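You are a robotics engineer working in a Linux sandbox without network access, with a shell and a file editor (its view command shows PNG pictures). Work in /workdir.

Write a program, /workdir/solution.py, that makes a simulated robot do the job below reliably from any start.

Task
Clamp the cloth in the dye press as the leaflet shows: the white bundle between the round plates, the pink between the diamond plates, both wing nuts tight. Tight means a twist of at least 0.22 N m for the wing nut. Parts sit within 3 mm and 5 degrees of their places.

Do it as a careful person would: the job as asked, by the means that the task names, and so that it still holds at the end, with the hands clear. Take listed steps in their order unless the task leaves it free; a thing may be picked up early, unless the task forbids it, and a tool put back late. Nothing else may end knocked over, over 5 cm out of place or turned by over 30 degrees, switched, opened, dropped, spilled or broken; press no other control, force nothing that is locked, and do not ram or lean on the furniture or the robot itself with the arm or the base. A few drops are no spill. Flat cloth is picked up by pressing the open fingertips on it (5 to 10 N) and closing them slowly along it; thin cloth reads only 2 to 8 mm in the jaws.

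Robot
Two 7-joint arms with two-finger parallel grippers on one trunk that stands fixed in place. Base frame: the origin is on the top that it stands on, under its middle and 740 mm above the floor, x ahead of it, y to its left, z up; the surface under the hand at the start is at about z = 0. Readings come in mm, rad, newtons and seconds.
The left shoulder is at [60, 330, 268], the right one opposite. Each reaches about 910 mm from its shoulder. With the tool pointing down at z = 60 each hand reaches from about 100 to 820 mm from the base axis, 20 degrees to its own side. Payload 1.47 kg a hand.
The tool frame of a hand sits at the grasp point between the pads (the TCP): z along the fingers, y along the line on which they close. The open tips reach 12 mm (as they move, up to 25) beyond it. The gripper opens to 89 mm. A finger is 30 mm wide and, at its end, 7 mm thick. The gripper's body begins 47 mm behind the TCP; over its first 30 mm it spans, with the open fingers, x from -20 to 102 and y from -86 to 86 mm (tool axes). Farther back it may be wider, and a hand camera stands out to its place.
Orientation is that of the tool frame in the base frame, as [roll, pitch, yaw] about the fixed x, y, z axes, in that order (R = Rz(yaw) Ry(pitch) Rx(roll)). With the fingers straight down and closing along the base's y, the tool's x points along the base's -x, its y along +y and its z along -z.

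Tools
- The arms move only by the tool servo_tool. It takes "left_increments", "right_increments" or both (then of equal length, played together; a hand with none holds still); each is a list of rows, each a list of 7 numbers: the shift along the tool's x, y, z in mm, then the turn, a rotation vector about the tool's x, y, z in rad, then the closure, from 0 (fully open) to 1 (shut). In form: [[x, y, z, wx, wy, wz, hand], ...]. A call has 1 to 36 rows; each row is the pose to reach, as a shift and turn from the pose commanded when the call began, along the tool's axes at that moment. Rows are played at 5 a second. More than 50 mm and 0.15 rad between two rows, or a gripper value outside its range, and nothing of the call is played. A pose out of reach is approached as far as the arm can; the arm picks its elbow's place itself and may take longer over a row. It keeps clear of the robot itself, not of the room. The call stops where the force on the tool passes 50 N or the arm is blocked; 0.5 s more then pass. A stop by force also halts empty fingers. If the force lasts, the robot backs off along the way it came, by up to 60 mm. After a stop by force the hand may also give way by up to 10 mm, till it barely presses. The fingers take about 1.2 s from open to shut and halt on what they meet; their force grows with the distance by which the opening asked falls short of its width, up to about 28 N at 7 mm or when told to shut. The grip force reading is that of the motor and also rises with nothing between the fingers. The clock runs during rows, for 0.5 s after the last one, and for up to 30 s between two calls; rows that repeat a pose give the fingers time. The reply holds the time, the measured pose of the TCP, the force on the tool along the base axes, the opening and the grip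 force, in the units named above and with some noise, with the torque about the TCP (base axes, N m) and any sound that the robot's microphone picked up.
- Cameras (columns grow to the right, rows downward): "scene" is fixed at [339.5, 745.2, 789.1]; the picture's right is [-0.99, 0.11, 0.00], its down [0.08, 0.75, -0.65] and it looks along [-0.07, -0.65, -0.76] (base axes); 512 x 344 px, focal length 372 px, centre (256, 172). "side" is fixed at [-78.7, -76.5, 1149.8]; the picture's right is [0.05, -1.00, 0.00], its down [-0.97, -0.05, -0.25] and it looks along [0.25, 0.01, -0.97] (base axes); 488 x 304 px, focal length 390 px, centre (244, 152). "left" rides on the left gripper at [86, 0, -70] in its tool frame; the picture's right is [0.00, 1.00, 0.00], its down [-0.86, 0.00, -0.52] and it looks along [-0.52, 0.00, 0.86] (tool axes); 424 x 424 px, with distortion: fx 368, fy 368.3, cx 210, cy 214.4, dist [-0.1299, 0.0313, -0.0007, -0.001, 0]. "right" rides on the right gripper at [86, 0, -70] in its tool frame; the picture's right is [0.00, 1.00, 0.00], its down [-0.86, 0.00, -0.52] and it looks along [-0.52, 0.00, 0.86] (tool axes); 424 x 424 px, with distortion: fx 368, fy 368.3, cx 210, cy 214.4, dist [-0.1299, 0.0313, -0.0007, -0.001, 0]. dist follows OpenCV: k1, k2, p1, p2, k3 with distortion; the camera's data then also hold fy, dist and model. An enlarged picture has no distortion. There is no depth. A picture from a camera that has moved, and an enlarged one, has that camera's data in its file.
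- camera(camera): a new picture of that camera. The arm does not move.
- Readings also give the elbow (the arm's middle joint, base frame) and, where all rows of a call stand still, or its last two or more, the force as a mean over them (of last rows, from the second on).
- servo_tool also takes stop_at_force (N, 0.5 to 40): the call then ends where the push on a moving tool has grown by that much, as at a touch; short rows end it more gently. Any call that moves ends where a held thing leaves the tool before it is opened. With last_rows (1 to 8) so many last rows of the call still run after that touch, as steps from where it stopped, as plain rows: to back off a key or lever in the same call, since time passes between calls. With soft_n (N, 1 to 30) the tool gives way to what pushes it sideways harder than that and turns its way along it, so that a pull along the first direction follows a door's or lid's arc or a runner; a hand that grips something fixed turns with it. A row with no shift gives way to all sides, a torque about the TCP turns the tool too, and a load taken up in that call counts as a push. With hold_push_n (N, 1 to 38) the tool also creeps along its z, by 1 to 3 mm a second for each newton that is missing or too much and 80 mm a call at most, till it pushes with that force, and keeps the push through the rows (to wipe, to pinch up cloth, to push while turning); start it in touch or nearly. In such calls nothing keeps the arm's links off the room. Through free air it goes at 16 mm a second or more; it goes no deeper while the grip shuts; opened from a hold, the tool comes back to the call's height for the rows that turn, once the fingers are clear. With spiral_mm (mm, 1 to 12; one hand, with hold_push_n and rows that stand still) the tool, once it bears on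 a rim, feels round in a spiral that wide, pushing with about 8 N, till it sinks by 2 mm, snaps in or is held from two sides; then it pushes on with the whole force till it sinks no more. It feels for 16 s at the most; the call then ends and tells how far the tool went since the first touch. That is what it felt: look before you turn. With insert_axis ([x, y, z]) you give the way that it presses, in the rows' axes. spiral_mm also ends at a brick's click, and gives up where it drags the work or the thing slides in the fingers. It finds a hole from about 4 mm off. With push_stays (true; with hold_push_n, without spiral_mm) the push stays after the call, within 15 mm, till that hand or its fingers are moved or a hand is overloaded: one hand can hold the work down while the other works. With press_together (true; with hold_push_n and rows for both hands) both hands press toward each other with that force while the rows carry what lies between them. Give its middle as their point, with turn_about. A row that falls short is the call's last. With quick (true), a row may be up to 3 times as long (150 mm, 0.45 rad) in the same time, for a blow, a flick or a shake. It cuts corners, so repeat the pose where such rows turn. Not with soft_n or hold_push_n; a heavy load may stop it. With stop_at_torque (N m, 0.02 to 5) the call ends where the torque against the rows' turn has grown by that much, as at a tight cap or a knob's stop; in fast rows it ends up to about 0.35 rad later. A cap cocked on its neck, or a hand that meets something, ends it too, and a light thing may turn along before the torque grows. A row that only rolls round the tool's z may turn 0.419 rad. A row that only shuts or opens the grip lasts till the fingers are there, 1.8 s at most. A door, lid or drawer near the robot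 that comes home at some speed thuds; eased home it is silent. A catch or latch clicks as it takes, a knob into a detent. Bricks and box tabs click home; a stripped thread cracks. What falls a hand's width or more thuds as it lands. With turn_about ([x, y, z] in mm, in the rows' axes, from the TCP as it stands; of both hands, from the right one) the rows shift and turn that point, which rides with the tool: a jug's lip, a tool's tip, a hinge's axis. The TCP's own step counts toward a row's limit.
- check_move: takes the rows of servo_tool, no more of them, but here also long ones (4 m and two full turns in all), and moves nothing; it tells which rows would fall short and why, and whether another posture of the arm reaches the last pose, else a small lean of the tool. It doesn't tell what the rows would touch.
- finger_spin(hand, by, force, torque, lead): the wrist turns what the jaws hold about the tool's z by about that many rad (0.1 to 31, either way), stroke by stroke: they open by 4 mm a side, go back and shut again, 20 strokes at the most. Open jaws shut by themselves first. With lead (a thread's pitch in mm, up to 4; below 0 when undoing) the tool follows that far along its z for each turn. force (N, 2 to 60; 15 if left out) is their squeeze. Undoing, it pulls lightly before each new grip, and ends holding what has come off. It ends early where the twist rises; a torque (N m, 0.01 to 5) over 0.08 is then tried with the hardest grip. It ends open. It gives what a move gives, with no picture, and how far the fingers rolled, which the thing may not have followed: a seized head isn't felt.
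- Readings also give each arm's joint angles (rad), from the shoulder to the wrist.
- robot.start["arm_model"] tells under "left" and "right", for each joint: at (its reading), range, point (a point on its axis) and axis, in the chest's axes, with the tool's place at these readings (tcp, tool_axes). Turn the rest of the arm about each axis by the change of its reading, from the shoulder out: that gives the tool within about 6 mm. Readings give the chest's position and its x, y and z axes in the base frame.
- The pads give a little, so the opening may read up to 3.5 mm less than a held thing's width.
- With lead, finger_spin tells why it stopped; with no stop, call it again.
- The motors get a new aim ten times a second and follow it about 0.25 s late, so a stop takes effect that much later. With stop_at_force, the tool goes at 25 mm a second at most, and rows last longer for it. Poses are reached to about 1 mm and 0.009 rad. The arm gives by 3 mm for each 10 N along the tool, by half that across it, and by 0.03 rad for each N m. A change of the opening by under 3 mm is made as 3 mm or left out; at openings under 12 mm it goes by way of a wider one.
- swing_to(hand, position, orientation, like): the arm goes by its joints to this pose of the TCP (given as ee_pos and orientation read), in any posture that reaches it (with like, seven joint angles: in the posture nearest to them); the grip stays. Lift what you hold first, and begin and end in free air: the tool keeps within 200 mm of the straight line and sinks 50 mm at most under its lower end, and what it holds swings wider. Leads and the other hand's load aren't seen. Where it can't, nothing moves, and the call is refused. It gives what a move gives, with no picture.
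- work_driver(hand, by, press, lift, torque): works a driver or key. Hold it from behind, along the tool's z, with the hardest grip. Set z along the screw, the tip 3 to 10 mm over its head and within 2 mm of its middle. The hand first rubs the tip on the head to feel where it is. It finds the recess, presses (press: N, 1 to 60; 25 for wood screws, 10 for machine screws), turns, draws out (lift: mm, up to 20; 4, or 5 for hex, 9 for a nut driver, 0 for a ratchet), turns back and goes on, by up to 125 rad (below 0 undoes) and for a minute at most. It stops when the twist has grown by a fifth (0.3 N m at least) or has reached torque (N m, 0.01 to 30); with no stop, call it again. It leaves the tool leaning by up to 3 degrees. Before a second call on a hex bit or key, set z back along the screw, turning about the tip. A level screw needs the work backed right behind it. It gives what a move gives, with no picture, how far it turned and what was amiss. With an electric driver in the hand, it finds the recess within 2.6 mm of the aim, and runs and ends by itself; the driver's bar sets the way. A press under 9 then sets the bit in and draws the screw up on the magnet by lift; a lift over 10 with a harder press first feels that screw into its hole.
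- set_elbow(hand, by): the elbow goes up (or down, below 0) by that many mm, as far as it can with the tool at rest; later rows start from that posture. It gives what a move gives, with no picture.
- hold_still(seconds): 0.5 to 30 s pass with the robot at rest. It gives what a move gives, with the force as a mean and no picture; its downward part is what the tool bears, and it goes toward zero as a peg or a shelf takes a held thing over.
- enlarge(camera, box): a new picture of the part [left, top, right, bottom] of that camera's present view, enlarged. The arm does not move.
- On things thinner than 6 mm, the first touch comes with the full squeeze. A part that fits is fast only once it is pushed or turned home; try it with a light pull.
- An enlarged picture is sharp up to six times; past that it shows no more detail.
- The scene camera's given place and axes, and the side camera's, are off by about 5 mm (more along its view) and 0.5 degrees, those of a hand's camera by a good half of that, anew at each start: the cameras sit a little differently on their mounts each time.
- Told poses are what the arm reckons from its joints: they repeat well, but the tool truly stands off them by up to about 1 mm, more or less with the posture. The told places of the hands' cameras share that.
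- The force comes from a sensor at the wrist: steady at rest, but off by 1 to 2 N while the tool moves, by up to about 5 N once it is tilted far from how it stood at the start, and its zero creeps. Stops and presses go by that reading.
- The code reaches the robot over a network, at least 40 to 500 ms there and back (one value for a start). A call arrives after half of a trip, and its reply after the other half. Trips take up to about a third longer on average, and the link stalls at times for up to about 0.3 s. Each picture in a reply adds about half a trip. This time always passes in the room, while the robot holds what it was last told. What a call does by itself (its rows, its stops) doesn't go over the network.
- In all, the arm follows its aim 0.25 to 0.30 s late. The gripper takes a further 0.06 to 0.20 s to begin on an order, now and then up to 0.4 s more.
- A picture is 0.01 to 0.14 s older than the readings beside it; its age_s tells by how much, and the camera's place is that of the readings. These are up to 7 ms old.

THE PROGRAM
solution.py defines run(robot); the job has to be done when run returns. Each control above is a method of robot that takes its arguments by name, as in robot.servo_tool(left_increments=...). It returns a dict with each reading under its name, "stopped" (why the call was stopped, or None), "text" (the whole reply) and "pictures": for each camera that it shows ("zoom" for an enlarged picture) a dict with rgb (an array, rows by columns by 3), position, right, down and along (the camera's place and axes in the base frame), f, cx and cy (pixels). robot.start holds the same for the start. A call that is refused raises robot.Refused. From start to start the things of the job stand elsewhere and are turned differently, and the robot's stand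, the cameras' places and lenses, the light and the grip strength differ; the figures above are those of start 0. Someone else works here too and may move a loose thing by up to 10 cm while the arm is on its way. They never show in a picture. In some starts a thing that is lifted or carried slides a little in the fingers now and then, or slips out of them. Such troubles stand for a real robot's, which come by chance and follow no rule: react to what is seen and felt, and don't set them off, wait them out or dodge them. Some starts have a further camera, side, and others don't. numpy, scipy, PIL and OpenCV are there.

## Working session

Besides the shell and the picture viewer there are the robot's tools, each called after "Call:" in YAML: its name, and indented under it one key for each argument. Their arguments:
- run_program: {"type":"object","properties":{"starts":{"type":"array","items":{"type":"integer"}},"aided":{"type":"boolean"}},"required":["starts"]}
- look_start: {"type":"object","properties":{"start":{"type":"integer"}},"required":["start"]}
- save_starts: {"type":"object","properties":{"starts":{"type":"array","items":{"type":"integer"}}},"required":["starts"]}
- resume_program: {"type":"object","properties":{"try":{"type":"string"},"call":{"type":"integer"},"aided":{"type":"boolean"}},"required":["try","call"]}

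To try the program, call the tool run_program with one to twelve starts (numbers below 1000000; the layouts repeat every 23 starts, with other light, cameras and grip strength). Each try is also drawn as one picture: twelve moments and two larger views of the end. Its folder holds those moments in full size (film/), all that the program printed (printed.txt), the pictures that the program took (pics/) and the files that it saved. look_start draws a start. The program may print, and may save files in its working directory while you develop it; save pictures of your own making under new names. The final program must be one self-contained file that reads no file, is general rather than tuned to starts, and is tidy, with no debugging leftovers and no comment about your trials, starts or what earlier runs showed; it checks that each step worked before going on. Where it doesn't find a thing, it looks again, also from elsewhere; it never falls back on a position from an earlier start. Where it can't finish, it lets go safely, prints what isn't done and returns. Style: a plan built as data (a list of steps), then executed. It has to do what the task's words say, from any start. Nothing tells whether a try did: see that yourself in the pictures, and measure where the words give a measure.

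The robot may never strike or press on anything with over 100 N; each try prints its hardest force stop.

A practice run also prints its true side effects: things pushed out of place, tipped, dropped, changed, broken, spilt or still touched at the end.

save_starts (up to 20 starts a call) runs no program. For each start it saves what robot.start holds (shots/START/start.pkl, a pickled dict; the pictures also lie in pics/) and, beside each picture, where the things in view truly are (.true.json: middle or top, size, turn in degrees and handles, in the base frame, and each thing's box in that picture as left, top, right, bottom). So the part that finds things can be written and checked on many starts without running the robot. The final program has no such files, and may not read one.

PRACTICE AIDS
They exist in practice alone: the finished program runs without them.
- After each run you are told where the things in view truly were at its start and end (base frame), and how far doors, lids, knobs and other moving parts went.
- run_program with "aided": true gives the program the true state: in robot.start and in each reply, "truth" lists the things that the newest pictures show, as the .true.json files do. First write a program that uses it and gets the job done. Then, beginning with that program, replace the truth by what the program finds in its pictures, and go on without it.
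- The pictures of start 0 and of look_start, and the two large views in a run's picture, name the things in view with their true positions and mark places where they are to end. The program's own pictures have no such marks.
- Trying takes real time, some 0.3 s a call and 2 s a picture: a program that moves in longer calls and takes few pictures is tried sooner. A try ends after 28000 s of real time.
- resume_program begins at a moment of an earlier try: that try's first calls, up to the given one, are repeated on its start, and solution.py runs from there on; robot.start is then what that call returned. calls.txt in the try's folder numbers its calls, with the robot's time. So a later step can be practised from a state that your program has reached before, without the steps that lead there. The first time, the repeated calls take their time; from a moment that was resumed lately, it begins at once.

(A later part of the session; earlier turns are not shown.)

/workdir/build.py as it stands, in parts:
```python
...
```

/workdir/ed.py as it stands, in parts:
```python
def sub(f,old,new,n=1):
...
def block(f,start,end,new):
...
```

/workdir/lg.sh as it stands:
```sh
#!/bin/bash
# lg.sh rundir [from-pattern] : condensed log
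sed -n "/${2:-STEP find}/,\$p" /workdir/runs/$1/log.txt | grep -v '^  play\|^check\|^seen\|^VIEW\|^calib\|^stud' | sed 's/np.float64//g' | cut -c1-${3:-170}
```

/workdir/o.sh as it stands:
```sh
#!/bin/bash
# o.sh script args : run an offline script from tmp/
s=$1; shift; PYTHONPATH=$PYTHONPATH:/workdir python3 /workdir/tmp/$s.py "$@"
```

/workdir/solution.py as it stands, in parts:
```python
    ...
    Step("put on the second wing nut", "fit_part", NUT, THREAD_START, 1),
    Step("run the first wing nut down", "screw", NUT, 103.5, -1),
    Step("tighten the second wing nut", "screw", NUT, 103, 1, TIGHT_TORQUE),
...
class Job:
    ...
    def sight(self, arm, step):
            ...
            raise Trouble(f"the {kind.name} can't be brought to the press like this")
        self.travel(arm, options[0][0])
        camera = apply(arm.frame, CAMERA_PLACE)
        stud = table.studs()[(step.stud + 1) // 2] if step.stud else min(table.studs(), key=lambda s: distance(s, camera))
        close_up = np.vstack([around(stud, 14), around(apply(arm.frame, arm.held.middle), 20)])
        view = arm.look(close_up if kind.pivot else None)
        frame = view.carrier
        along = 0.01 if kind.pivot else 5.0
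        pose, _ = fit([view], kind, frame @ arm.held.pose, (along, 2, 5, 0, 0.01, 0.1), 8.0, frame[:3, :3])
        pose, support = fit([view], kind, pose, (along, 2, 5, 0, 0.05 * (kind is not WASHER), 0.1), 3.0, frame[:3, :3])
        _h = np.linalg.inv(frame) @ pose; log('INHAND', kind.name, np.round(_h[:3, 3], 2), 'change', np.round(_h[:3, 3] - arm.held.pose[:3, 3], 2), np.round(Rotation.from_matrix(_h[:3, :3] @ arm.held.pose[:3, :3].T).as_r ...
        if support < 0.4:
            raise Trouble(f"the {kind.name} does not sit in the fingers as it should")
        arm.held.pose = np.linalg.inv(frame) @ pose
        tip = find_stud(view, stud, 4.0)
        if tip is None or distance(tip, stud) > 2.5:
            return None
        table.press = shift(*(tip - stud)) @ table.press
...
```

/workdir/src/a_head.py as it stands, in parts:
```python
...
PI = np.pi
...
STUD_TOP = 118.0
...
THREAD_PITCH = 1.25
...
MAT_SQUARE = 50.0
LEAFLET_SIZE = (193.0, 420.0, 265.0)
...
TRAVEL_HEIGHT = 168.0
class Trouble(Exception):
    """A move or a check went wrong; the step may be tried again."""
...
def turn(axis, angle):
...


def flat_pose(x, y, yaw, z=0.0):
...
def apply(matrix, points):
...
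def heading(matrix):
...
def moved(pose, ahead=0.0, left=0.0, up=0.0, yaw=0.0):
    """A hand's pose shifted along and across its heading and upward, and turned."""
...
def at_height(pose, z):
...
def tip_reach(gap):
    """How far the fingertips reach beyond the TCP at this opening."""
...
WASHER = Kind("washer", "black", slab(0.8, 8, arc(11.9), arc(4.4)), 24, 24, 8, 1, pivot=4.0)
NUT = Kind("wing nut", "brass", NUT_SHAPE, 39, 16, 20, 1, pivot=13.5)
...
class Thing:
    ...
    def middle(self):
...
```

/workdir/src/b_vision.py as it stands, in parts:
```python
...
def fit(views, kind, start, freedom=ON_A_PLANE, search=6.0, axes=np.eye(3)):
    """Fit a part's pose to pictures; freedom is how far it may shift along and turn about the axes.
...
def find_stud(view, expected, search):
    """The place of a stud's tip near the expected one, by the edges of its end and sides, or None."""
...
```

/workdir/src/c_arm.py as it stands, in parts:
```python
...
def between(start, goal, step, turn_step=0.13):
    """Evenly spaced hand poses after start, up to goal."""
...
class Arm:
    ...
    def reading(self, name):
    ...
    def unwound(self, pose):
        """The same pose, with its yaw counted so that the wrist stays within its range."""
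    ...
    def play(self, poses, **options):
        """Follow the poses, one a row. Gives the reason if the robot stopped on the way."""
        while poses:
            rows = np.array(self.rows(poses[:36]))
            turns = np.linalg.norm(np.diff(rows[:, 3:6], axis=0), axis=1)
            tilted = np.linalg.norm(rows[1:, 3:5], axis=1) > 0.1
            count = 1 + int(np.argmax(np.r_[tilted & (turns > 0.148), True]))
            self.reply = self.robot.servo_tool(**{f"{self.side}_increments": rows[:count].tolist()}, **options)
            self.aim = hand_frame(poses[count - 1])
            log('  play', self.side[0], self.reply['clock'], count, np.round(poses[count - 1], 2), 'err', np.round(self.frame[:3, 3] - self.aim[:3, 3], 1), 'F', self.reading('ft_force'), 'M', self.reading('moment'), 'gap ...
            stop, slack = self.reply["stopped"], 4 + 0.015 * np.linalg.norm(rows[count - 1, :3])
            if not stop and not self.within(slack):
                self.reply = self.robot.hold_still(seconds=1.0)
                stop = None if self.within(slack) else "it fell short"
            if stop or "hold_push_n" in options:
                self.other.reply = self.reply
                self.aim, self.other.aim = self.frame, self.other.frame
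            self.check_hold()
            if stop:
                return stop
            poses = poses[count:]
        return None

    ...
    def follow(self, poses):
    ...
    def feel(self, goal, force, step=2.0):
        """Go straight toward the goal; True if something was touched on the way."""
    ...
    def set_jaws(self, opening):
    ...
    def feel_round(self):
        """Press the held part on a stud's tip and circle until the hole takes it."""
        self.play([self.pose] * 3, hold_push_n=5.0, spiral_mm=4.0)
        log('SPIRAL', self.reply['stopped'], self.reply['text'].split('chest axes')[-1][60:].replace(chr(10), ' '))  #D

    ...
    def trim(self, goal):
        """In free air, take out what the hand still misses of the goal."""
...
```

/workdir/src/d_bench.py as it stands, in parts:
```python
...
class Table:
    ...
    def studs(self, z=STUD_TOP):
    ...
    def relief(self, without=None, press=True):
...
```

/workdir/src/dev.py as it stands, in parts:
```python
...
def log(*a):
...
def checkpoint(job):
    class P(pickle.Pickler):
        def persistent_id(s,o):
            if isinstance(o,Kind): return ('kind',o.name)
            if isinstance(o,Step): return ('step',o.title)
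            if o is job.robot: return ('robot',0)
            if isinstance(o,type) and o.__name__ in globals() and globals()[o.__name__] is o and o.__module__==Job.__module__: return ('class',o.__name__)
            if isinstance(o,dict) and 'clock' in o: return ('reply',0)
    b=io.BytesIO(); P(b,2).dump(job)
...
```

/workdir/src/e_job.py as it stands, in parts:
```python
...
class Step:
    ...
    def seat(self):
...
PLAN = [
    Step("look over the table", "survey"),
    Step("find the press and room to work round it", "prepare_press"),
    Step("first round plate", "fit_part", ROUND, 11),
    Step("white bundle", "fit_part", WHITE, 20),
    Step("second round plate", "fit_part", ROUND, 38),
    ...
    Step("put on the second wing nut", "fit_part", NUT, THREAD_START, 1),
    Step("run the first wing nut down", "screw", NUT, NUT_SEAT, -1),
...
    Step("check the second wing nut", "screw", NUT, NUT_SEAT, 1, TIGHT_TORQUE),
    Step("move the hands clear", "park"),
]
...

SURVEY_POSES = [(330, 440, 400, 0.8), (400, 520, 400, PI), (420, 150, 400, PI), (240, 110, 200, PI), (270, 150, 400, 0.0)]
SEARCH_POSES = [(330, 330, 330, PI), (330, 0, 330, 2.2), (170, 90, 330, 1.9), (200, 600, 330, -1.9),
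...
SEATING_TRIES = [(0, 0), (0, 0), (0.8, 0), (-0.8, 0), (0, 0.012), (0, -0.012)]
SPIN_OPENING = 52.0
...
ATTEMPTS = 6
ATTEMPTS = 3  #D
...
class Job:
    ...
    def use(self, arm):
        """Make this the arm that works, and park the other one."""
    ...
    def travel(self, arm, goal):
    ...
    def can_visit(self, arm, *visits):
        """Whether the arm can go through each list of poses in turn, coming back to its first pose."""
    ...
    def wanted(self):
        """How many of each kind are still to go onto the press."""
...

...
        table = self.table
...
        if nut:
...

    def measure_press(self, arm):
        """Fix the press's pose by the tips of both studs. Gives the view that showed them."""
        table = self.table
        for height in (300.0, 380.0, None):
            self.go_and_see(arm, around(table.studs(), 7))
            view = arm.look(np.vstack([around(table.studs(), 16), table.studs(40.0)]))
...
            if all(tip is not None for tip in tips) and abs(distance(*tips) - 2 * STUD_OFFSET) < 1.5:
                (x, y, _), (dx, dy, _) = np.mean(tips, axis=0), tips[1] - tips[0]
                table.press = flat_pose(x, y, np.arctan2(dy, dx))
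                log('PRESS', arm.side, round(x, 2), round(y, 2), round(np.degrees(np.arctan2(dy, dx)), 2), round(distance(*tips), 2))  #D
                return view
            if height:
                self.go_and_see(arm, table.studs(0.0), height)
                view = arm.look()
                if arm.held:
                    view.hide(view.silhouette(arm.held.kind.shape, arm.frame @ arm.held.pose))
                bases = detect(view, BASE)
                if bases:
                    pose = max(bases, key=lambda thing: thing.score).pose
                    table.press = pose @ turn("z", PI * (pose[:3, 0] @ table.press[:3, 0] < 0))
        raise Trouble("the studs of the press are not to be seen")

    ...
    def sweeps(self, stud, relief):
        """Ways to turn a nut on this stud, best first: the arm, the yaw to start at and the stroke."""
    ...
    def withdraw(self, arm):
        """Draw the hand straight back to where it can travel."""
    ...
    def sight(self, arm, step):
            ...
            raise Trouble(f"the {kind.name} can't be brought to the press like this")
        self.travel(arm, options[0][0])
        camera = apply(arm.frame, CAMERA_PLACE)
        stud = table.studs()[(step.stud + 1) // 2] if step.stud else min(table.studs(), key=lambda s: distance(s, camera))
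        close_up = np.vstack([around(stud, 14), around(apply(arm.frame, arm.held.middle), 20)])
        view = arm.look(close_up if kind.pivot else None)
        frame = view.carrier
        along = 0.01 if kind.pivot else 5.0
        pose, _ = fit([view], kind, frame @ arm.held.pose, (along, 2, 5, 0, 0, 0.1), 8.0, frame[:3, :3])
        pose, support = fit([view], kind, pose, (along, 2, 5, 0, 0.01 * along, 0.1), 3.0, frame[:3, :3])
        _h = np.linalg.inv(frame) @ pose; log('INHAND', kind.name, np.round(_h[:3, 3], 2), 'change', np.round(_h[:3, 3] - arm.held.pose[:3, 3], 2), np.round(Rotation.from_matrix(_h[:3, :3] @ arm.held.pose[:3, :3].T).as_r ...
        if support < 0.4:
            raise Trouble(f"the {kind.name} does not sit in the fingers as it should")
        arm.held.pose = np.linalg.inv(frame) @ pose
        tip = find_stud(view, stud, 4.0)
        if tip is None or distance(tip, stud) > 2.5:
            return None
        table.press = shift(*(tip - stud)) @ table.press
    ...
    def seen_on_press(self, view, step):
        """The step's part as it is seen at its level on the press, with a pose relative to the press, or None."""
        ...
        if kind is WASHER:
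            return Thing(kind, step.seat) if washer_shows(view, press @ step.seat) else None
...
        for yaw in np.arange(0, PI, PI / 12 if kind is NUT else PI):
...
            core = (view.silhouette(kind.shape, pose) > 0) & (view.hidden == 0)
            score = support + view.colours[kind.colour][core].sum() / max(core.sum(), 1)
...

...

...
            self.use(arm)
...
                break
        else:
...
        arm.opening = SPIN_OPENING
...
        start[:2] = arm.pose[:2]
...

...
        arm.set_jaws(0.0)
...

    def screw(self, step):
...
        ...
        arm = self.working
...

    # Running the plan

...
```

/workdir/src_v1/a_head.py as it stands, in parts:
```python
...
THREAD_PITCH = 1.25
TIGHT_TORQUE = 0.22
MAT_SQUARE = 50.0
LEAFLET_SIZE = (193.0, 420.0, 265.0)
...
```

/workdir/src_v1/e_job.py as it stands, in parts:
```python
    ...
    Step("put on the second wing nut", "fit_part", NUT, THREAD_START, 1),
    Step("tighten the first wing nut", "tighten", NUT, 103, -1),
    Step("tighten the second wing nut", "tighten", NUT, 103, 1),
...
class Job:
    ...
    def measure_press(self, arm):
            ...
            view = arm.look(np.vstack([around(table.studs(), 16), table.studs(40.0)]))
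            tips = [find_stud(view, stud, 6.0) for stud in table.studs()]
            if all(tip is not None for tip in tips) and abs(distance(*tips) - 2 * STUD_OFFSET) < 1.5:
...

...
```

View /workdir/my/s1.png

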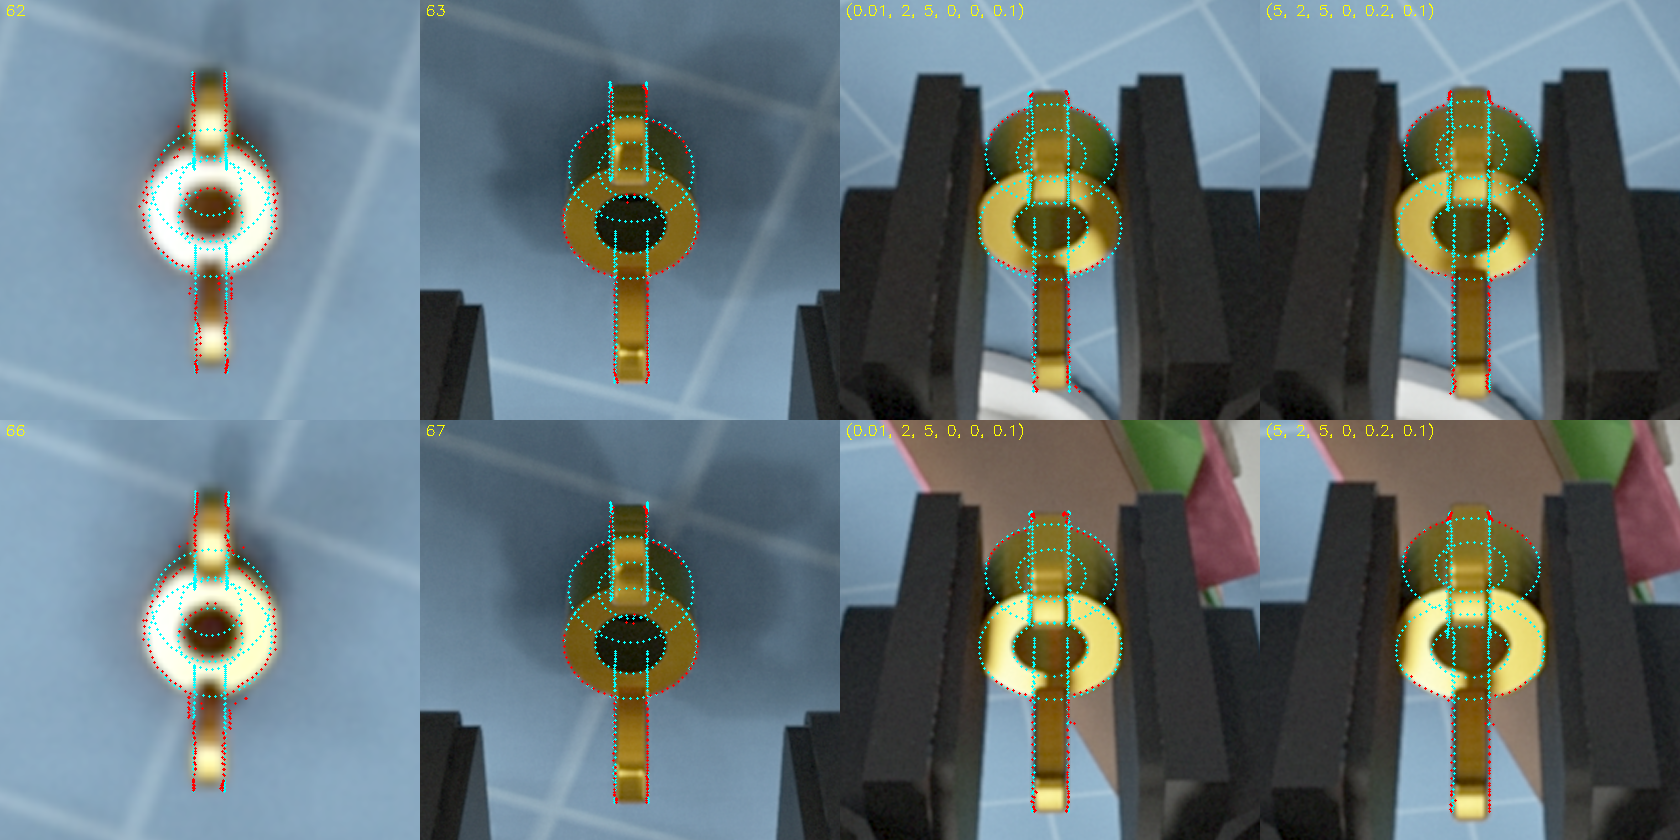

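```bash
cd /workdir
cat > tmp/e1.py <<'E'
from ed import *
sub('e_job.py','(along, 2, 5, 0, 0.01, 0.1), 8.0','(along, 2, 5, 0, 0, 0.1), 8.0')
sub('e_job.py','0.05 * (kind is not WASHER), 0.1)','0.01 * along, 0.1)')
sub('a_head.py','TIGHT_TORQUE = 0.22\n','NUT_SEAT = 103.0\nTIGHT_TORQUE = 0.33     # 0.22 N m, and a margin for friction and the sensor\n')
sub('e_job.py','NUT, 103.5, -1)','NUT, NUT_SEAT, -1)')
sub('e_job.py','NUT, 103, ','NUT, NUT_SEAT, ',3)
sub('e_job.py','''SURVEY_POSES = [''','''NUT_STEPS = {step.stud: step for step in PLAN if step.action == "fit_part" and step.kind is NUT}

SURVEY_POSES = [''')
sub('e_job.py',''']

NUT_STEPS''',''']
NUT_STEPS''')
sub('e_job.py','SPIN_OPENING = 52.0\n','SPIN_OPENING = 52.0\nMOST_TURNS = 9\n')
sub('e_job.py','''    def measure_press(self, arm):
''','''    def seen_stud(self, view, side):
        """The tip of a stud, by its own edges or by the nut that sits on it, or None."""
        table = self.table
        nut = set(self.wanted()) <= {NUT} and self.seen_on_press(view, NUT_STEPS[side])
        if nut:
            return apply(table.press, [*nut.middle[:2], STUD_TOP])
        return find_stud(view, table.studs()[(side + 1) // 2], 6.0)

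    def measure_press(self, arm):
''')
sub('e_job.py','tips = [find_stud(view, stud, 6.0) for stud in table.studs()]','tips = [self.seen_stud(view, side) for side in (-1, 1)]')
sub('e_job.py','''        for yaw in np.arange(0, PI, PI / 12 if kind is NUT else PI):
            pose, support = fit([view], kind, press @ step.seat @ turn("z", yaw), search=2 if kind.holes else 6)
''','''        seat = self.table.stacked[step].pose if step in self.table.stacked else step.seat
        for yaw in np.arange(0, PI, PI / 12 if kind is NUT else PI):
            pose, support = fit([view], kind, press @ seat @ turn("z", yaw), search=3 if kind.holes else 6)
''')
block('e_job.py','    def screw(self, step):','    # Running the plan','''    def reach_nut(self, side):
        """Bring the open fingers round a wing nut. Gives the nut, the pose where strokes begin, and their length."""
        table, fitted = self.table, NUT_STEPS[side]
        stud = apply(table.press, fitted.seat[:3, 3])
        for arm, yaw, stroke in self.sweeps(stud, table.relief(press=False)):
            self.use(arm)
            high = np.array([*stud[:2], TRAVEL_HEIGHT, yaw, 0.0])
            low = at_height(high, NUT_SEAT + NUT_GRIP)
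            if self.can_visit(arm, [high, low, moved(low, yaw=-stroke / 2), moved(low, yaw=-stroke)]):
                break
        else:
            raise Trouble("neither hand can turn the wing nut")
        arm.opening = SPIN_OPENING
        nut = self.seen_on_press(self.measure_press(arm), fitted)
        if nut is None:
            del table.stacked[fitted]
            self.done -= {step for step in PLAN if step.kind is NUT and step.stud == side}
            raise Trouble("the wing nut is not on its stud")
        table.stacked[fitted] = nut
        start = arm.unwound(np.array([*apply(table.press @ nut.pose, [0, 0, NUT_GRIP]), yaw, 0.0]))
        first = moved(start, yaw=-((start[3] - heading(table.press @ nut.pose)) % stroke))
        self.travel(arm, at_height(first, TRAVEL_HEIGHT))
        if arm.feel(first, 4.0, 5.0):
            raise Trouble("the fingers met something above the wing nut")
        arm.trim(first)
        start[:2] = arm.pose[:2]
        return nut, start, stroke

    def turn_nut(self, arm, nut, last_yaw):
        """Turn the nut until the hand has this yaw, slowly once it bears. True if it gets tight before that."""
        idle = arm.reading("moment")[2]
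        arm.set_jaws(0.0)
        if not NUT.width - 4 < arm.gap < NUT.length + 3:
            raise Trouble("the fingers missed the wing nut")
        pose, twists = moved(arm.pose, up=-0.9), [0.0, 0.0]
        free = nut.pose[2, 3] - THREAD_PITCH * (pose[3] - last_yaw) / (2 * PI) > NUT_SEAT
        while min(twists[-2:]) < TIGHT_TORQUE and pose[3] > last_yaw + 0.01 and len(twists) < 60:
            angle = PI if free else np.interp(twists[-1], (0.08, 0.15, 0.25, TIGHT_TORQUE), (0.8, 0.2, 0.07, 0.03))
            goal = moved(pose, yaw=-min(angle, pose[3] - last_yaw))
            stop = arm.play([pose] + between(pose, goal, 1.0, 0.27 if free else 0.07), stop_at_torque=0.25)
            turned = arm.pose[3] - pose[3]
            nut.pose = nut.pose @ flat_pose(0, 0, turned, THREAD_PITCH * turned / (2 * PI))
            nut.pose[2, 3] = max(nut.pose[2, 3], NUT_SEAT - 1)
            twists.append(max(arm.reading("moment")[2] - idle, 0.25 * bool(stop)))
            pose, free = arm.pose, False
            log('TORQUE', round(nut.pose[2, 3], 2), round(pose[3], 2), round(twists[-1], 2), arm.reading('moment'), arm.reading('ft_force'), arm.gap, bool(stop), extra(arm.reply))  #D
        arm.set_jaws(SPIN_OPENING)
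        return min(twists[-2:]) >= TIGHT_TORQUE

    def screw(self, step):
        """Turn a wing nut stroke by stroke: down to its washer, and on until it is tight if the step asks that."""
        nut, start, stroke = self.reach_nut(step.stud)
        arm = self.working
        for _ in range(round(MOST_TURNS * 2 * PI / stroke)):
            if self.turn_nut(arm, nut, start[3] - stroke) or (not step.torque and nut.pose[2, 3] < step.level + 0.7):
                return self.withdraw(arm)
            arm.follow(between(arm.pose, at_height(start, arm.pose[2]), 1.0, 0.4)
                       + [at_height(start, nut.pose[2, 3] + NUT_GRIP)])
        raise Trouble("the wing nut does not get tight")

''')
sub('e_job.py','MOST_TURNS = 9\n','NUT_GRIP = tip_reach(NUT.width) + 3.5      # height of the TCP over the underside of a nut that it turns\nMOST_TURNS = 9\n')
E
python3 tmp/e1.py; cat >> src/dev.py <<'E'
def extra(reply):
    return ' | '.join(l for l in reply['text'].splitlines() if not l.startswith(('clock','left_','right_','chest','stopped in row')))[:200]
E
cat > tmp/x1.py <<'E'
_screw=Job.screw
def _s(self,step):
    global TIGHT_TORQUE
    _screw(self,step)
    r=self.robot.camera(camera='scene')
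    log('TRUTH',[t for t in (r.get('truth') or []) if 'nut' in str(t) or 'washer' in str(t)] if isinstance(r.get('truth'),list) else str(r.get('truth'))[:1500])
    if step.title.startswith('check'):
        TIGHT_TORQUE=0.9; _screw(self,step)
Job.screw=_s
ATTEMPTS=1; MOST_TURNS=8
E
python3 build.py resume 014_start4 740.4 tmp/x1.py
```

```text
['530 739.2 s servo_tool', '531 740.4 s hold_still', '532 740.6 s enlarge']
1934 lines 8576005 bytes
```

Call:
resume_program:
  try: "014_start4"
  call: 531
  aided: true

```text
start 4: the program ran to its end; ended at 1342 s after 366 calls; force stops 0; side effects: none; picture: runs/015_start4/film.png
truly, at the start (base frame, mm): dye press base middle [173.0, -23.0, 59.0], turned -146.0 degrees; round plate middle [204.0, 212.0, 5.0], turned -89.0 degrees; white cloth bundle middle [294.0, 321.0, 9.0], turned 178.0 degrees; round plate middle [354.0, 189.0, 5.0], turned -70.0 degrees; diamond plate middle [202.0, -237.0, 5.0], turned -104.0 degrees; pink cloth bundle middle [242.0, -395.0, 9.0], turned 134.0 degrees; diamond plate middle [307.0, -234.0, 5.0], turned -100.0 degrees; clamp bar middle [369.0, 6.0, 6.0], turned -92.0 degrees; thick washer middle [350.0, -119.0, 4.0], turned 74.0 degrees; thick washer middle [85.0, 130.0, 4.0], turned -155.0 degrees; wing nut middle [310.0, 14.0, 8.0], turned 158.0 degrees; wing nut middle [310.0, -72.0, 10.0], turned 3.0 degrees; leaflet middle [566.0, 51.0, 133.0], turned -104.0 degrees; sealed dye tub middle [515.0, 380.0, 42.0], turned -101.0 degrees; sealed dye tub middle [515.0, -380.0, 42.0], turned -74.0 degrees
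truly, at the end (base frame, mm): dye press base middle [224.0, -63.0, 59.0], turned -117.0 degrees; round plate middle [224.0, -63.0, 16.0], turned -117.0 degrees; white cloth bundle middle [224.0, -63.0, 29.0], turned 63.0 degrees; round plate middle [225.0, -62.0, 42.0], turned -117.0 degrees; diamond plate middle [224.0, -62.0, 51.0], turned -117.0 degrees; pink cloth bundle middle [224.0, -61.0, 65.0], turned -117.0 degrees; diamond plate middle [224.0, -63.0, 78.0], turned -117.0 degrees; clamp bar middle [224.0, -62.0, 89.0], turned -117.0 degrees; thick washer middle [254.0, -2.0, 99.0], turned 128.0 degrees; thick washer middle [193.0, -123.0, 99.0], turned -108.0 degrees; wing nut middle [255.0, -2.0, 112.0], turned 24.0 degrees; wing nut middle [194.0, -123.0, 113.0], turned 118.0 degrees; sealed dye tub middle [355.0, -550.0, 42.0], turned -83.0 degrees; sealed dye tub middle [355.0, 550.0, 42.0], turned -110.0 degrees; wound wool ball middle [335.0, 970.0, 32.0], turned 60.0 degrees
check the second wing nut: the left arm was stopped: it fell short
Not done: check the second wing nut; move the hands clear
```

```bash
cd /workdir; ./lg.sh 015_start4 'STEP' 1200 | grep -v INPLACE | cut -c1-900 | head -120 | awk '/^TORQUE/ && $2>104 {next} {print}'
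```

```text
STEP run the first wing nut down 0 740.4 1 14:00:28
PRESS left 173.16 -22.53 33.99 135.46
TORQUE 103.53 0.26 0.03 [-0.03 -0.01  0.03] [-4.   0.3 -0.4] 15.9 False left joints allow a turn about the tool's z of: [2.269, -4.363]
TRUTH [{'name': 'thick washer', 'centre': [229.0, 16.0, 99.0], 'size': [24.0, 24.0, 8.0], 'yaw': 99.0, 'tilt': 0, 'foot_top_z': [95.0, 103.0]}, {'name': 'thick washer', 'centre': [117.0, -60.0, 99.0], 'size': [24.0, 24.0, 8.0], 'yaw': -137.0, 'tilt': 0, 'foot_top_z': [95.0, 103.0]}, {'name': 'wing nut', 'centre': [229.0, 15.0, 120.0], 'size': [39.0, 16.0, 20.0], 'yaw': 125.0, 'tilt': 0, 'foot_top_z': [110.0, 130.0]}, {'name': 'wing nut', 'centre': [116.0, -60.0, 114.0], 'size': [39.0, 16.0, 20.0], 'yaw': 12.0, 'tilt': 0, 'foot_top_z': [104.0, 124.0]}]
STEP tighten the second wing nut 0 859.5 2 14:03:33
PRESS left 172.47 -22.47 33.94 135.38
TORQUE 103.42 0.52 0.03 [ 0.07 -0.24  0.02] [2.8 4.3 0.3] 15.9 False left joints allow a turn about the tool's z of: [2.269, -4.538]
TORQUE 103.26 2.87 0.03 [-0.04 -0.06  0.03] [-2.5  3.4  3.2] 15.9 False left joints allow a turn about the tool's z of: [4.712, -2.269]
TORQUE 103.1 2.07 0.04 [ 0.02 -0.06  0.04] [0.  3.7 1.3] 15.9 False left joints allow a turn about the tool's z of: [3.84, -3.142]
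TORQUE 102.94 1.27 0.03 [ 0.   -0.1   0.03] [ 1.7  1.9 -0.5] 15.9 False left joints allow a turn about the tool's z of: [2.967, -3.84]
TORQUE 102.79 0.52 0.02 [ 0.14 -0.15  0.02] [ 1.9  1.6 -0.2] 15.9 False left joints allow a turn about the tool's z of: [2.269, -4.538]
TORQUE 102.63 2.87 0.05 [-0.03 -0.11  0.04] [1.  3.1 2.1] 15.9 False left joints allow a turn about the tool's z of: [4.712, -2.269]
TORQUE 102.47 2.07 0.05 [-0.04 -0.11  0.04] [ 1.5  1.6 -0.3] 15.9 False left joints allow a turn about the tool's z of: [3.84, -3.142]
TORQUE 102.31 1.27 0.01 [-0.03 -0.16  0.  ] [ 0.3  0.  -0.7] 15.7 False left joints allow a turn about the tool's z of: [2.967, -3.84]
TORQUE 102.21 0.75 0.25 [-0.02 -0.08 -0.03] [-0.2  0.4 -0.5] 15.1 True left joints allow a turn about the tool's z of: [2.443, -4.363]
TORQUE 102.2 0.68 0.2 [-0.01 -0.08  0.19] [-0.7  0.1 -0.7] 15.1 False left joints allow a turn about the tool's z of: [2.443, -4.538]
TORQUE 102.17 0.55 0.23 [-0.01 -0.1   0.22] [-1.3  0.2 -0.4] 15.1 False left joints allow a turn about the tool's z of: [2.269, -4.538]
TORQUE 102.17 0.52 0.21 [ 0.03 -0.12  0.2 ] [-1.  -0.1 -0.6] 15.1 False left joints allow a turn about the tool's z of: [2.269, -4.538]
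TORQUE 102.15 3.6 0.25 [ 0.05 -0.05 -0.05] [-0.3  0.7 -0.5] 15.1 True left joints allow a turn about the tool's z of: [5.411, -1.571]
TORQUE 102.14 3.53 0.27 [-0.02 -0.04  0.26] [-0.8  0.5 -0.5] 15.1 False left joints allow a turn about the tool's z of: [5.236, -1.571]
TORQUE 102.13 3.47 0.34 [-0.01 -0.12  0.33] [-1.3 -0.1 -0.8] 15.1 False left joints allow a turn about the tool's z of: [5.236, -1.745]
TORQUE 102.12 3.44 0.29 [ 0.02 -0.05  0.28] [-0.9 -0.2 -0.7] 15.1 False left joints allow a turn about the tool's z of: [5.236, -1.745]
TORQUE 102.11 3.39 0.3 [ 0.01 -0.02  0.29] [-0.6  0.  -0.7] 15.1 False left joints allow a turn about the tool's z of: [5.236, -1.745]
TORQUE 102.1 3.35 0.31 [ 0.   -0.06  0.3 ] [-0.6 -0.1 -0.6] 15.1 False left joints allow a turn about the tool's z of: [5.061, -1.745]
TORQUE 102.09 3.31 0.29 [ 0.07 -0.07  0.28] [-0.4 -0.1 -0.6] 15.1 False left joints allow a turn about the tool's z of: [5.061, -1.92]
TORQUE 102.08 3.26 0.35 [-0.01 -0.1   0.34] [-0.5  0.  -0.6] 15.1 False left joints allow a turn about the tool's z of: [5.061, -1.92]
TORQUE 102.08 3.23 0.29 [ 0.03 -0.05  0.28] [-0.8  0.2 -0.4] 15.1 False left joints allow a turn about the tool's z of: [5.061, -1.92]
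TORQUE 102.07 3.2 0.25 [ 0.07 -0.03  0.12] [-0.3 -0.2 -0.8] 15.1 True left joints allow a turn about the tool's z of: [5.061, -1.92]
TORQUE 102.06 3.13 0.38 [ 0.02 -0.09  0.37] [-0.9 -0.2 -0.9] 15.1 False left joints allow a turn about the tool's z of: [4.887, -2.094]
TORQUE 102.05 3.1 0.38 [ 0.01 -0.09  0.37] [-1.1  0.3 -0.2] 15.1 False left joints allow a turn about the tool's z of: [4.887, -2.094]
TRUTH [{'name': 'thick washer', 'centre': [229.0, 16.0, 98.0], 'size': [24.0, 24.0, 8.0], 'yaw': 99.0, 'tilt': 1, 'foot_top_z': [94.0, 103.0]}, {'name': 'thick washer', 'centre': [118.0, -60.0, 100.0], 'size': [24.0, 24.0, 8.0], 'yaw': -136.0, 'tilt': 0, 'foot_top_z': [96.0, 104.0]}, {'name': 'wing nut', 'centre': [229.0, 15.0, 112.0], 'size': [39.0, 16.0, 20.0], 'yaw': 19.0, 'tilt': 0, 'foot_top_z': [102.0, 123.0]}, {'name': 'wing nut', 'centre': [116.0, -60.0, 114.0], 'size': [39.0, 16.0, 20.0], 'yaw': 12.0, 'tilt': 0, 'foot_top_z': [104.0, 124.0]}]
STEP tighten the first wing nut 0 1041.2 4 14:09:39
PRESS left 172.95 -21.81 33.95 135.34
TORQUE 103.37 2.54 0.09 [ 0.04 -0.11  0.09] [-1.6  0.6  2.3] 15.9 False left joints allow a turn about the tool's z of: [3.84, -2.269]
TORQUE 103.23 1.83 0.07 [-0.03 -0.02  0.07] [-3.1 -1.2  2. ] 15.1 False left joints allow a turn about the tool's z of: [3.142, -2.967]
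TORQUE 103.07 1.03 0.1 [-0.16  0.1   0.1 ] [-2.7 -2.4 -0.4] 15.1 False left joints allow a turn about the tool's z of: [2.443, -3.665]
TORQUE 102.94 0.4 0.11 [-0.01 -0.11  0.11] [-4.9 -0.4  1. ] 15.1 False left joints allow a turn about the tool's z of: [1.745, -4.363]
TORQUE 102.92 0.26 0.11 [-0.05 -0.15  0.11] [-5.  -0.4  0.7] 15.1 False left joints allow a turn about the tool's z of: [1.571, -4.538]
TORQUE 102.76 2.6 0.12 [ 0.   -0.05  0.13] [-1.3  0.  -0.3] 15.1 False left joints allow a turn about the tool's z of: [4.014, -2.094]
TORQUE 102.66 2.15 0.21 [ 0.01 -0.08  0.22] [-2.9 -1.9 -0.8] 15.1 False left joints allow a turn about the tool's z of: [3.491, -2.618]
TORQUE 102.64 2.02 0.21 [ 0.01 -0.04  0.22] [-3.1 -1.8 -0.5] 15.1 False left joints allow a turn about the tool's z of: [3.316, -2.793]
TORQUE 102.62 1.9 0.21 [ 0.01 -0.09  0.22] [-3.1 -2.1 -0.7] 15.1 False left joints allow a turn about the tool's z of: [3.316, -2.793]
TORQUE 102.59 1.78 0.21 [-0.13  0.1   0.22] [-2.9 -1.6 -0.5] 15.1 False left joints allow a turn about the tool's z of: [3.142, -2.967]
TORQUE 102.57 1.66 0.28 [-0.04 -0.04  0.29] [-2.8 -1.4 -0.5] 15.1 False left joints allow a turn about the tool's z of: [2.967, -3.142]
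TORQUE 102.56 1.6 0.23 [-0.15  0.09  0.24] [-2.8 -1.5 -0.5] 15.1 False left joints allow a turn about the tool's z of: [2.967, -3.142]
TORQUE 102.54 1.51 0.26 [-0.16  0.07  0.27] [-2.9 -1.5 -0.4] 15.1 False left joints allow a turn about the tool's z of: [2.793, -3.316]
TORQUE 102.52 1.44 0.27 [-0.16  0.09  0.28] [-3.  -1.1 -0.4] 15.1 False left joints allow a turn about the tool's z of: [2.793, -3.316]
TORQUE 102.51 1.38 0.29 [-0.1   0.03  0.3 ] [-3.4 -0.8 -0.3] 15.1 False left joints allow a turn about the tool's z of: [2.793, -3.316]
TORQUE 102.5 1.33 0.32 [-0.07 -0.11  0.33] [-2.7 -2.1 -0.5] 15.1 False left joints allow a turn about the tool's z of: [2.618, -3.491]
TORQUE 102.5 1.3 0.31 [-0.13  0.02  0.32] [-3.1 -1.5 -0.4] 15.1 False left joints allow a turn about the tool's z of: [2.618, -3.491]
TORQUE 102.49 1.26 0.29 [-0.01 -0.07  0.3 ] [-3.2 -1.9 -0.5] 15.1 False left joints allow a turn about the tool's z of: [2.618, -3.491]
TORQUE 102.48 1.21 0.38 [-0.2   0.12  0.39] [-3.  -1.4 -0.6] 15.1 False left joints allow a turn about the tool's z of: [2.618, -3.491]
TORQUE 102.47 1.18 0.37 [-0.01 -0.06  0.38] [-3.3 -1.5 -0.5] 15.1 False left joints allow a turn about the tool's z of: [2.443, -3.665]
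TRUTH [{'name': 'thick washer', 'centre': [229.0, 16.0, 99.0], 'size': [24.0, 24.0, 8.0], 'yaw': 98.0, 'tilt': 0, 'foot_top_z': [95.0, 103.0]}, {'name': 'thick washer', 'centre': [116.0, -59.0, 99.0], 'size': [24.0, 24.0, 8.0], 'yaw': -137.0, 'tilt': 0, 'foot_top_z': [95.0, 103.0]}, {'name': 'wing nut', 'centre': [229.0, 15.0, 113.0], 'size': [39.0, 16.0, 20.0], 'yaw': 19.0, 'tilt': 0, 'foot_top_z': [102.0, 123.0]}, {'name': 'wing nut', 'centre': [116.0, -60.0, 113.0], 'size': [39.0, 16.0, 20.0], 'yaw': 88.0, 'tilt': 0, 'foot_top_z': [103.0, 123.0]}]
STEP check the second wing nut 0 1106.0 5 14:12:31
PRESS left 172.76 -21.92 33.73 135.67
TORQUE 102.0 3.1 0.25 [-0.06 -0.13 -0.21] [-0.7 -1.2 -0.1] 15.1 True left joints allow a turn about the tool's z of: [4.189, -2.094]
TORQUE 102.0 3.03 0.58 [-0.18  0.1   0.58] [ 0.1 -2.6 -0.2] 15.7 False left joints allow a turn about the tool's z of: [4.189, -2.793]
TORQUE 102.0 3.0 0.68 [-0.19  0.1   0.68] [-3.5 -2.2  0.3] 15.7 False left joints allow a turn about the tool's z of: [4.189, -2.269]
TRUTH [{'name': 'thick washer', 'centre': [229.0, 15.0, 99.0], 'size': [24.0, 24.0, 8.0], 'yaw': 95.0, 'tilt': 0, 'foot_top_z': [95.0, 103.0]}, {'name': 'thick washer', 'centre': [112.0, -53.0, 99.0], 'size': [24.0, 24.0, 8.0], 'yaw': -141.0, 'tilt': 0, 'foot_top_z': [95.0, 103.0]}, {'name': 'wing nut', 'centre': [229.0, 15.0, 113.0], 'size': [39.0, 16.0, 20.0], 'yaw': 15.0, 'tilt': 0, 'foot_top_z': [102.0, 123.0]}, {'name': 'wing nut', 'centre': [112.0, -54.0, 113.0], 'size': [39.0, 16.0, 20.0], 'yaw': 85.0, 'tilt': 0, 'foot_top_z': [103.0, 123.0]}]
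PRESS left 170.08 -18.98 30.63 136.01
TORQUE 102.0 3.04 0.25 [-0.02 -0.1  -0.13] [-0.8 -1.1 -0.4] 15.1 True left joints allow a turn about the tool's z of: [4.189, -2.793]
TORQUE 102.0 2.97 0.65 [ 0.06 -0.18  0.64] [-0.8 -1.2 -0.4] 15.7 False left joints allow a turn about the tool's z of: [4.712, -2.269]
TORQUE 102.0 2.93 0.48 [-0.06  0.14  0.47] [-2.  -1.5  0.2] 15.7 False left joints allow a turn about the tool's z of: [4.014, -2.269]
TORQUE 102.0 2.87 0.34 [-0.03  0.06  0.33] [-3.3 -2.4 -0.2] 15.7 False left joints allow a turn about the tool's z of: [4.014, -2.967]
TORQUE 102.0 2.87 0.25 [-0.01 -0.12 -0.18] [-0.8 -0.3 -0.2] 15.1 True left joints allow a turn about the tool's z of: [4.014, -2.967]
TORQUE 102.0 2.85 0.25 [ 0.01 -0.09 -0.1 ] [-0.2 -0.1 -0.3] 15.1 True left joints allow a turn about the tool's z of: [4.014, -2.443]
TORQUE 102.0 2.78 0.55 [-0.02 -0.18  0.54] [-1.6 -1.5 -0.5] 15.7 False left joints allow a turn about the tool's z of: [3.84, -2.443]
TORQUE 102.0 2.73 0.56 [-0.03 -0.04  0.55] [-1.8 -1.  -0.3] 15.7 False left joints allow a turn about the tool's z of: [3.84, -3.142]
TORQUE 102.0 2.68 0.45 [-0.04  0.24  0.44] [-3.6 -1.9  0.3] 15.7 False left joints allow a turn about the tool's z of: [3.84, -2.618]
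TORQUE 102.0 2.62 0.52 [-0.04  0.19  0.51] [-2.8 -2.  -0.4] 15.7 False left joints allow a turn about the tool's z of: [3.665, -2.618]
TORQUE 102.0 2.62 0.25 [-0.02 -0.08 -0.24] [-0.9  0.  -0.4] 15.1 True left joints allow a turn about the tool's z of: [3.665, -2.618]
TORQUE 102.0 2.55 0.62 [-0.06 -0.35  0.61] [-1.2 -1.4 -0.4] 15.7 False left joints allow a turn about the tool's z of: [3.665, -2.618]
TORQUE 102.0 2.51 0.51 [0.01 0.15 0.5 ] [-2.3 -0.5  0.4] 15.7 False left joints allow a turn about the tool's z of: [3.665, -3.316]
TORQUE 102.0 2.45 0.48 [-0.01  0.15  0.47] [-4.9 -1.   1. ] 15.7 False left joints allow a turn about the tool's z of: [3.491, -2.793]
TORQUE 102.0 2.4 0.47 [-0.07 -0.06  0.46] [-5.8  0.   0.8] 15.7 False left joints allow a turn about the tool's z of: [3.491, -2.793]
TORQUE 102.0 2.34 0.53 [0.03 0.1  0.52] [-4.5 -2.1 -0.1] 15.7 False left joints allow a turn about the tool's z of: [3.491, -3.491]
TORQUE 102.0 2.29 0.56 [-0.04 -0.07  0.55] [-4.9 -0.1  0.6] 15.7 False left joints allow a turn about the tool's z of: [4.014, -2.967]
TORQUE 102.0 2.24 0.54 [0.   0.12 0.53] [-4.6 -1.4  0. ] 15.7 False left joints allow a turn about the tool's z of: [3.316, -2.967]
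TORQUE 102.0 2.19 0.43 [-0.1  -0.1   0.42] [-5.8  1.   1. ] 15.7 False left joints allow a turn about the tool's z of: [3.316, -3.665]
TORQUE 102.0 2.13 0.55 [0.14 0.26 0.54] [-4.9 -0.7  1. ] 15.7 False left joints allow a turn about the tool's z of: [3.84, -3.142]
TORQUE 102.0 2.07 0.52 [-0.11  0.08  0.51] [-5.6  0.   1. ] 15.7 False left joints allow a turn about the tool's z of: [3.142, -3.142]
TORQUE 102.0 2.02 0.61 [0.05 0.12 0.6 ] [-5.3 -0.5  0.6] 15.7 False left joints allow a turn about the tool's z of: [3.142, -3.142]
TORQUE 102.0 1.97 0.56 [0.08 0.2  0.55] [-6.1  0.3  1.7] 15.7 False left joints allow a turn about the tool's z of: [3.142, -3.84]
TORQUE 102.0 1.92 0.49 [-0.02  0.04  0.48] [-6.5  1.2  1.4] 15.7 False left joints allow a turn about the tool's z of: [2.967, -3.316]
TORQUE 102.0 1.87 0.48 [-0.1  -0.17  0.47] [-3.5  1.2 -0.2] 15.7 False left joints allow a turn about the tool's z of: [2.967, -3.316]
TORQUE 102.0 1.81 0.43 [-0.03 -0.09  0.42] [-6.5  0.1  0.5] 15.7 False left joints allow a turn about the tool's z of: [2.967, -4.014]
TORQUE 102.0 1.75 0.46 [-0.2  -0.01  0.45] [-6.1  0.6  0.8] 15.7 False left joints allow a turn about the tool's z of: [2.793, -3.491]
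TORQUE 102.0 1.7 0.54 [-0.04  0.01  0.53] [-5.7  0.1 -0.6] 15.7 False left joints allow a turn about the tool's z of: [2.793, -3.491]
TORQUE 102.0 1.64 0.52 [0.13 0.09 0.51] [-6.   0.5  1.2] 15.7 False left joints allow a turn about the tool's z of: [2.793, -4.189]
TORQUE 102.0 1.59 0.56 [0.15 0.05 0.55] [-4.3  0.8  0.4] 15.7 False left joints allow a turn about the tool's z of: [3.316, -3.665]
TORQUE 102.0 1.54 0.47 [0.18 0.05 0.46] [-5.5  3.4  2.9] 15.7 False left joints allow a turn about the tool's z of: [2.618, -3.665]
TORQUE 102.0 1.48 0.32 [-0.12 -0.09  0.31] [-5.2  4.4  1.8] 15.7 False left joints allow a turn about the tool's z of: [2.618, -4.363]
TORQUE 102.0 1.42 0.54 [0.18 0.   0.53] [-5.4  2.8  1.5] 15.7 False left joints allow a turn about the tool's z of: [3.142, -3.84]
TORQUE 102.0 1.36 0.53 [ 0.17 -0.01  0.52] [-5.7  3.8  3.3] 15.7 False left joints allow a turn about the tool's z of: [2.443, -3.84]
TORQUE 102.0 1.36 0.25 [-0.03 -0.11 -0.05] [-2.1  1.3 -0.3] 15.1 True left joints allow a turn about the tool's z of: [2.443, -3.84]
TORQUE 102.0 1.29 0.57 [-0.26  0.    0.56] [-2.2 -1.2 -0.5] 15.7 False left joints allow a turn about the tool's z of: [2.443, -4.538]
TORQUE 102.0 1.24 0.56 [-0.01 -0.02  0.55] [-5.4  1.3  1. ] 15.7 False left joints allow a turn about the tool's z of: [2.967, -4.014]
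TORQUE 102.0 1.19 0.49 [0.14 0.08 0.48] [-5.2  2.7  2. ] 15.7 False left joints allow a turn about the tool's z of: [2.269, -4.014]
TORQUE 102.0 1.14 0.5 [-0.01 -0.09  0.49] [-4.6  4.2  1.7] 15.7 False left joints allow a turn about the tool's z of: [2.269, -4.712]
```

```bash
cd /workdir
cat > tmp/e1.py <<'E'
from ed import *
sub('a_head.py','TIGHT_TORQUE = 0.33','SNUG_TORQUE = 0.14\nTIGHT_TORQUE = 0.33')
block('e_job.py','    Step("tighten the second wing nut"','    Step("move the hands','''    Step("run the second wing nut down", "screw", NUT, NUT_SEAT, 1, SNUG_TORQUE),
    Step("tighten the first wing nut", "screw", NUT, NUT_SEAT, -1, TIGHT_TORQUE),
    Step("tighten the second wing nut", "screw", NUT, NUT_SEAT, 1, TIGHT_TORQUE),
''')
block('e_job.py','    def turn_nut(','    # Running the plan','''    def turn_nut(self, arm, nut, last_yaw, torque):
        """Turn the nut until the hand has this yaw, gently once it bears. True if it takes the torque before that."""
        idle = arm.reading("moment")[2]
        arm.set_jaws(0.0)
        if not NUT.width - 4 < arm.gap < NUT.length + 3:
            raise Trouble("the fingers missed the wing nut")
        pose, shares, reached = moved(arm.pose, up=-0.9), [0.0], False
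        free = nut.pose[2, 3] - THREAD_PITCH * (pose[3] - last_yaw) / (2 * PI) > NUT_SEAT
        angle = PI if free else 0.025
        while not reached and pose[3] > last_yaw + 0.01 and len(shares) < 60:
            goal = moved(pose, yaw=-min(angle, pose[3] - last_yaw))
            stop = arm.play([pose] + between(pose, goal, 1.0, max(angle / 11, 0.03)), stop_at_torque=TIGHT_TORQUE)
            turned, pose = arm.pose[3] - pose[3], arm.pose
            nut.pose = nut.pose @ flat_pose(0, 0, turned, THREAD_PITCH * turned / (2 * PI))
            nut.pose[2, 3] = max(nut.pose[2, 3], NUT_SEAT - 0.5)
            twist = 0.85 * TIGHT_TORQUE if stop else arm.reading("moment")[2] - idle
            shares.append(twist / torque)
            reached = not stop and (min(shares[-2:]) > 1 or min(shares[-7:]) > 0.84)
            angle = min(3 * angle, np.interp(twist, (0.08, 0.15, 0.25, TIGHT_TORQUE), (0.7, 0.2, 0.06, 0.02)))
            angle = 0.025 if stop else angle
            log('TORQUE', round(nut.pose[2, 3], 2), round(pose[3], 2), round(twist, 2), arm.reading('ft_force'), arm.gap, bool(stop), extra(arm.reply))  #D
        arm.set_jaws(SPIN_OPENING)
        return reached

    def screw(self, step):
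        """Turn a wing nut stroke by stroke: down to its washer, or until it takes the torque if the step names one."""
        nut, start, stroke = self.reach_nut(step.stud)
        arm = self.working
        for _ in range(round(MOST_TURNS * 2 * PI / stroke)):
            reached = self.turn_nut(arm, nut, start[3] - stroke, step.torque or SNUG_TORQUE)
            if reached and nut.pose[2, 3] > step.level + 2.5:
                raise Trouble("the wing nut binds before it is down")
            if reached or not step.torque and nut.pose[2, 3] < step.level + 0.5:
                return self.withdraw(arm)
            arm.follow(between(arm.pose, at_height(start, arm.pose[2]), 1.0, 0.4)
                       + [at_height(start, nut.pose[2, 3] + NUT_GRIP)])
        raise Trouble("the wing nut does not get tight")

''')
sub('dev.py',"'chest','stopped in row'","'chest','stopped in row','left joints','right joints'")
sub('c_arm.py',"self.reply['text'].split('chest axes')[-1][60:].replace(chr(10), ' '))","extra(self.reply))")
sub('c_arm.py',"(self.reply['stopped'] or '')[:90])  #D","(self.reply['stopped'] or '')[:90], extra(self.reply))  #D")
sub('dev.py',"            if isinstance(o,dict) and","            if isinstance(o,np.ndarray) and o.dtype==np.float32 and o.shape[:2]==(424,424): return ('reply',0)\n            if isinstance(o,dict) and")
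E
python3 tmp/e1.py; python3 build.py dev; grep -h 'bundle' runs/014_start*/log.txt | grep 'INHAND\|INPLACE\|LOWER'; python3 mont.py my/s1.png 3 560 runs/014_start12/d038_*held* runs/014_start12/d039_*placed* runs/014_start12/d043_*placed*
```

```text
1929 lines 96369 bytes
INHAND white bundle [-5.81  0.43 27.11] change [-2.27  0.44  0.91] [-0.    -0.001  0.004] 0.97 [0.82 0.7 ]
LOWER white bundle left -0.91 entry -8.91
INPLACE white bundle [-0.97 -0.    0.  ] -0.1 1.87
INHAND pink bundle [-4.24  0.2  26.87] change [-1.58  0.19  1.18] [-0.     0.018 -0.002] 0.98 [0.98 0.7 ]
LOWER pink bundle left -0.9 entry -8.9
INPLACE pink bundle [1.59 0.14 0.  ] -0.0 1.68
INHAND white bundle [-4.36 -0.04 28.21] change [-0.56 -0.02  1.6 ] [-0.     0.016 -0.001] 0.95 [0.87 0.7 ]
LOWER white bundle left -0.93 entry -8.93
INPLACE white bundle [-0.27 -0.06  0.  ] -0.0 1.74
INHAND pink bundle [-4.19 -0.13 27.47] change [-0.39 -0.13  1.36] [-0.     0.015 -0.002] 0.97 [0.99 0.5 ]
LOWER pink bundle left -0.79 entry -8.79
INPLACE pink bundle [ 0.36 -0.    0.  ] -0.2 1.71
```

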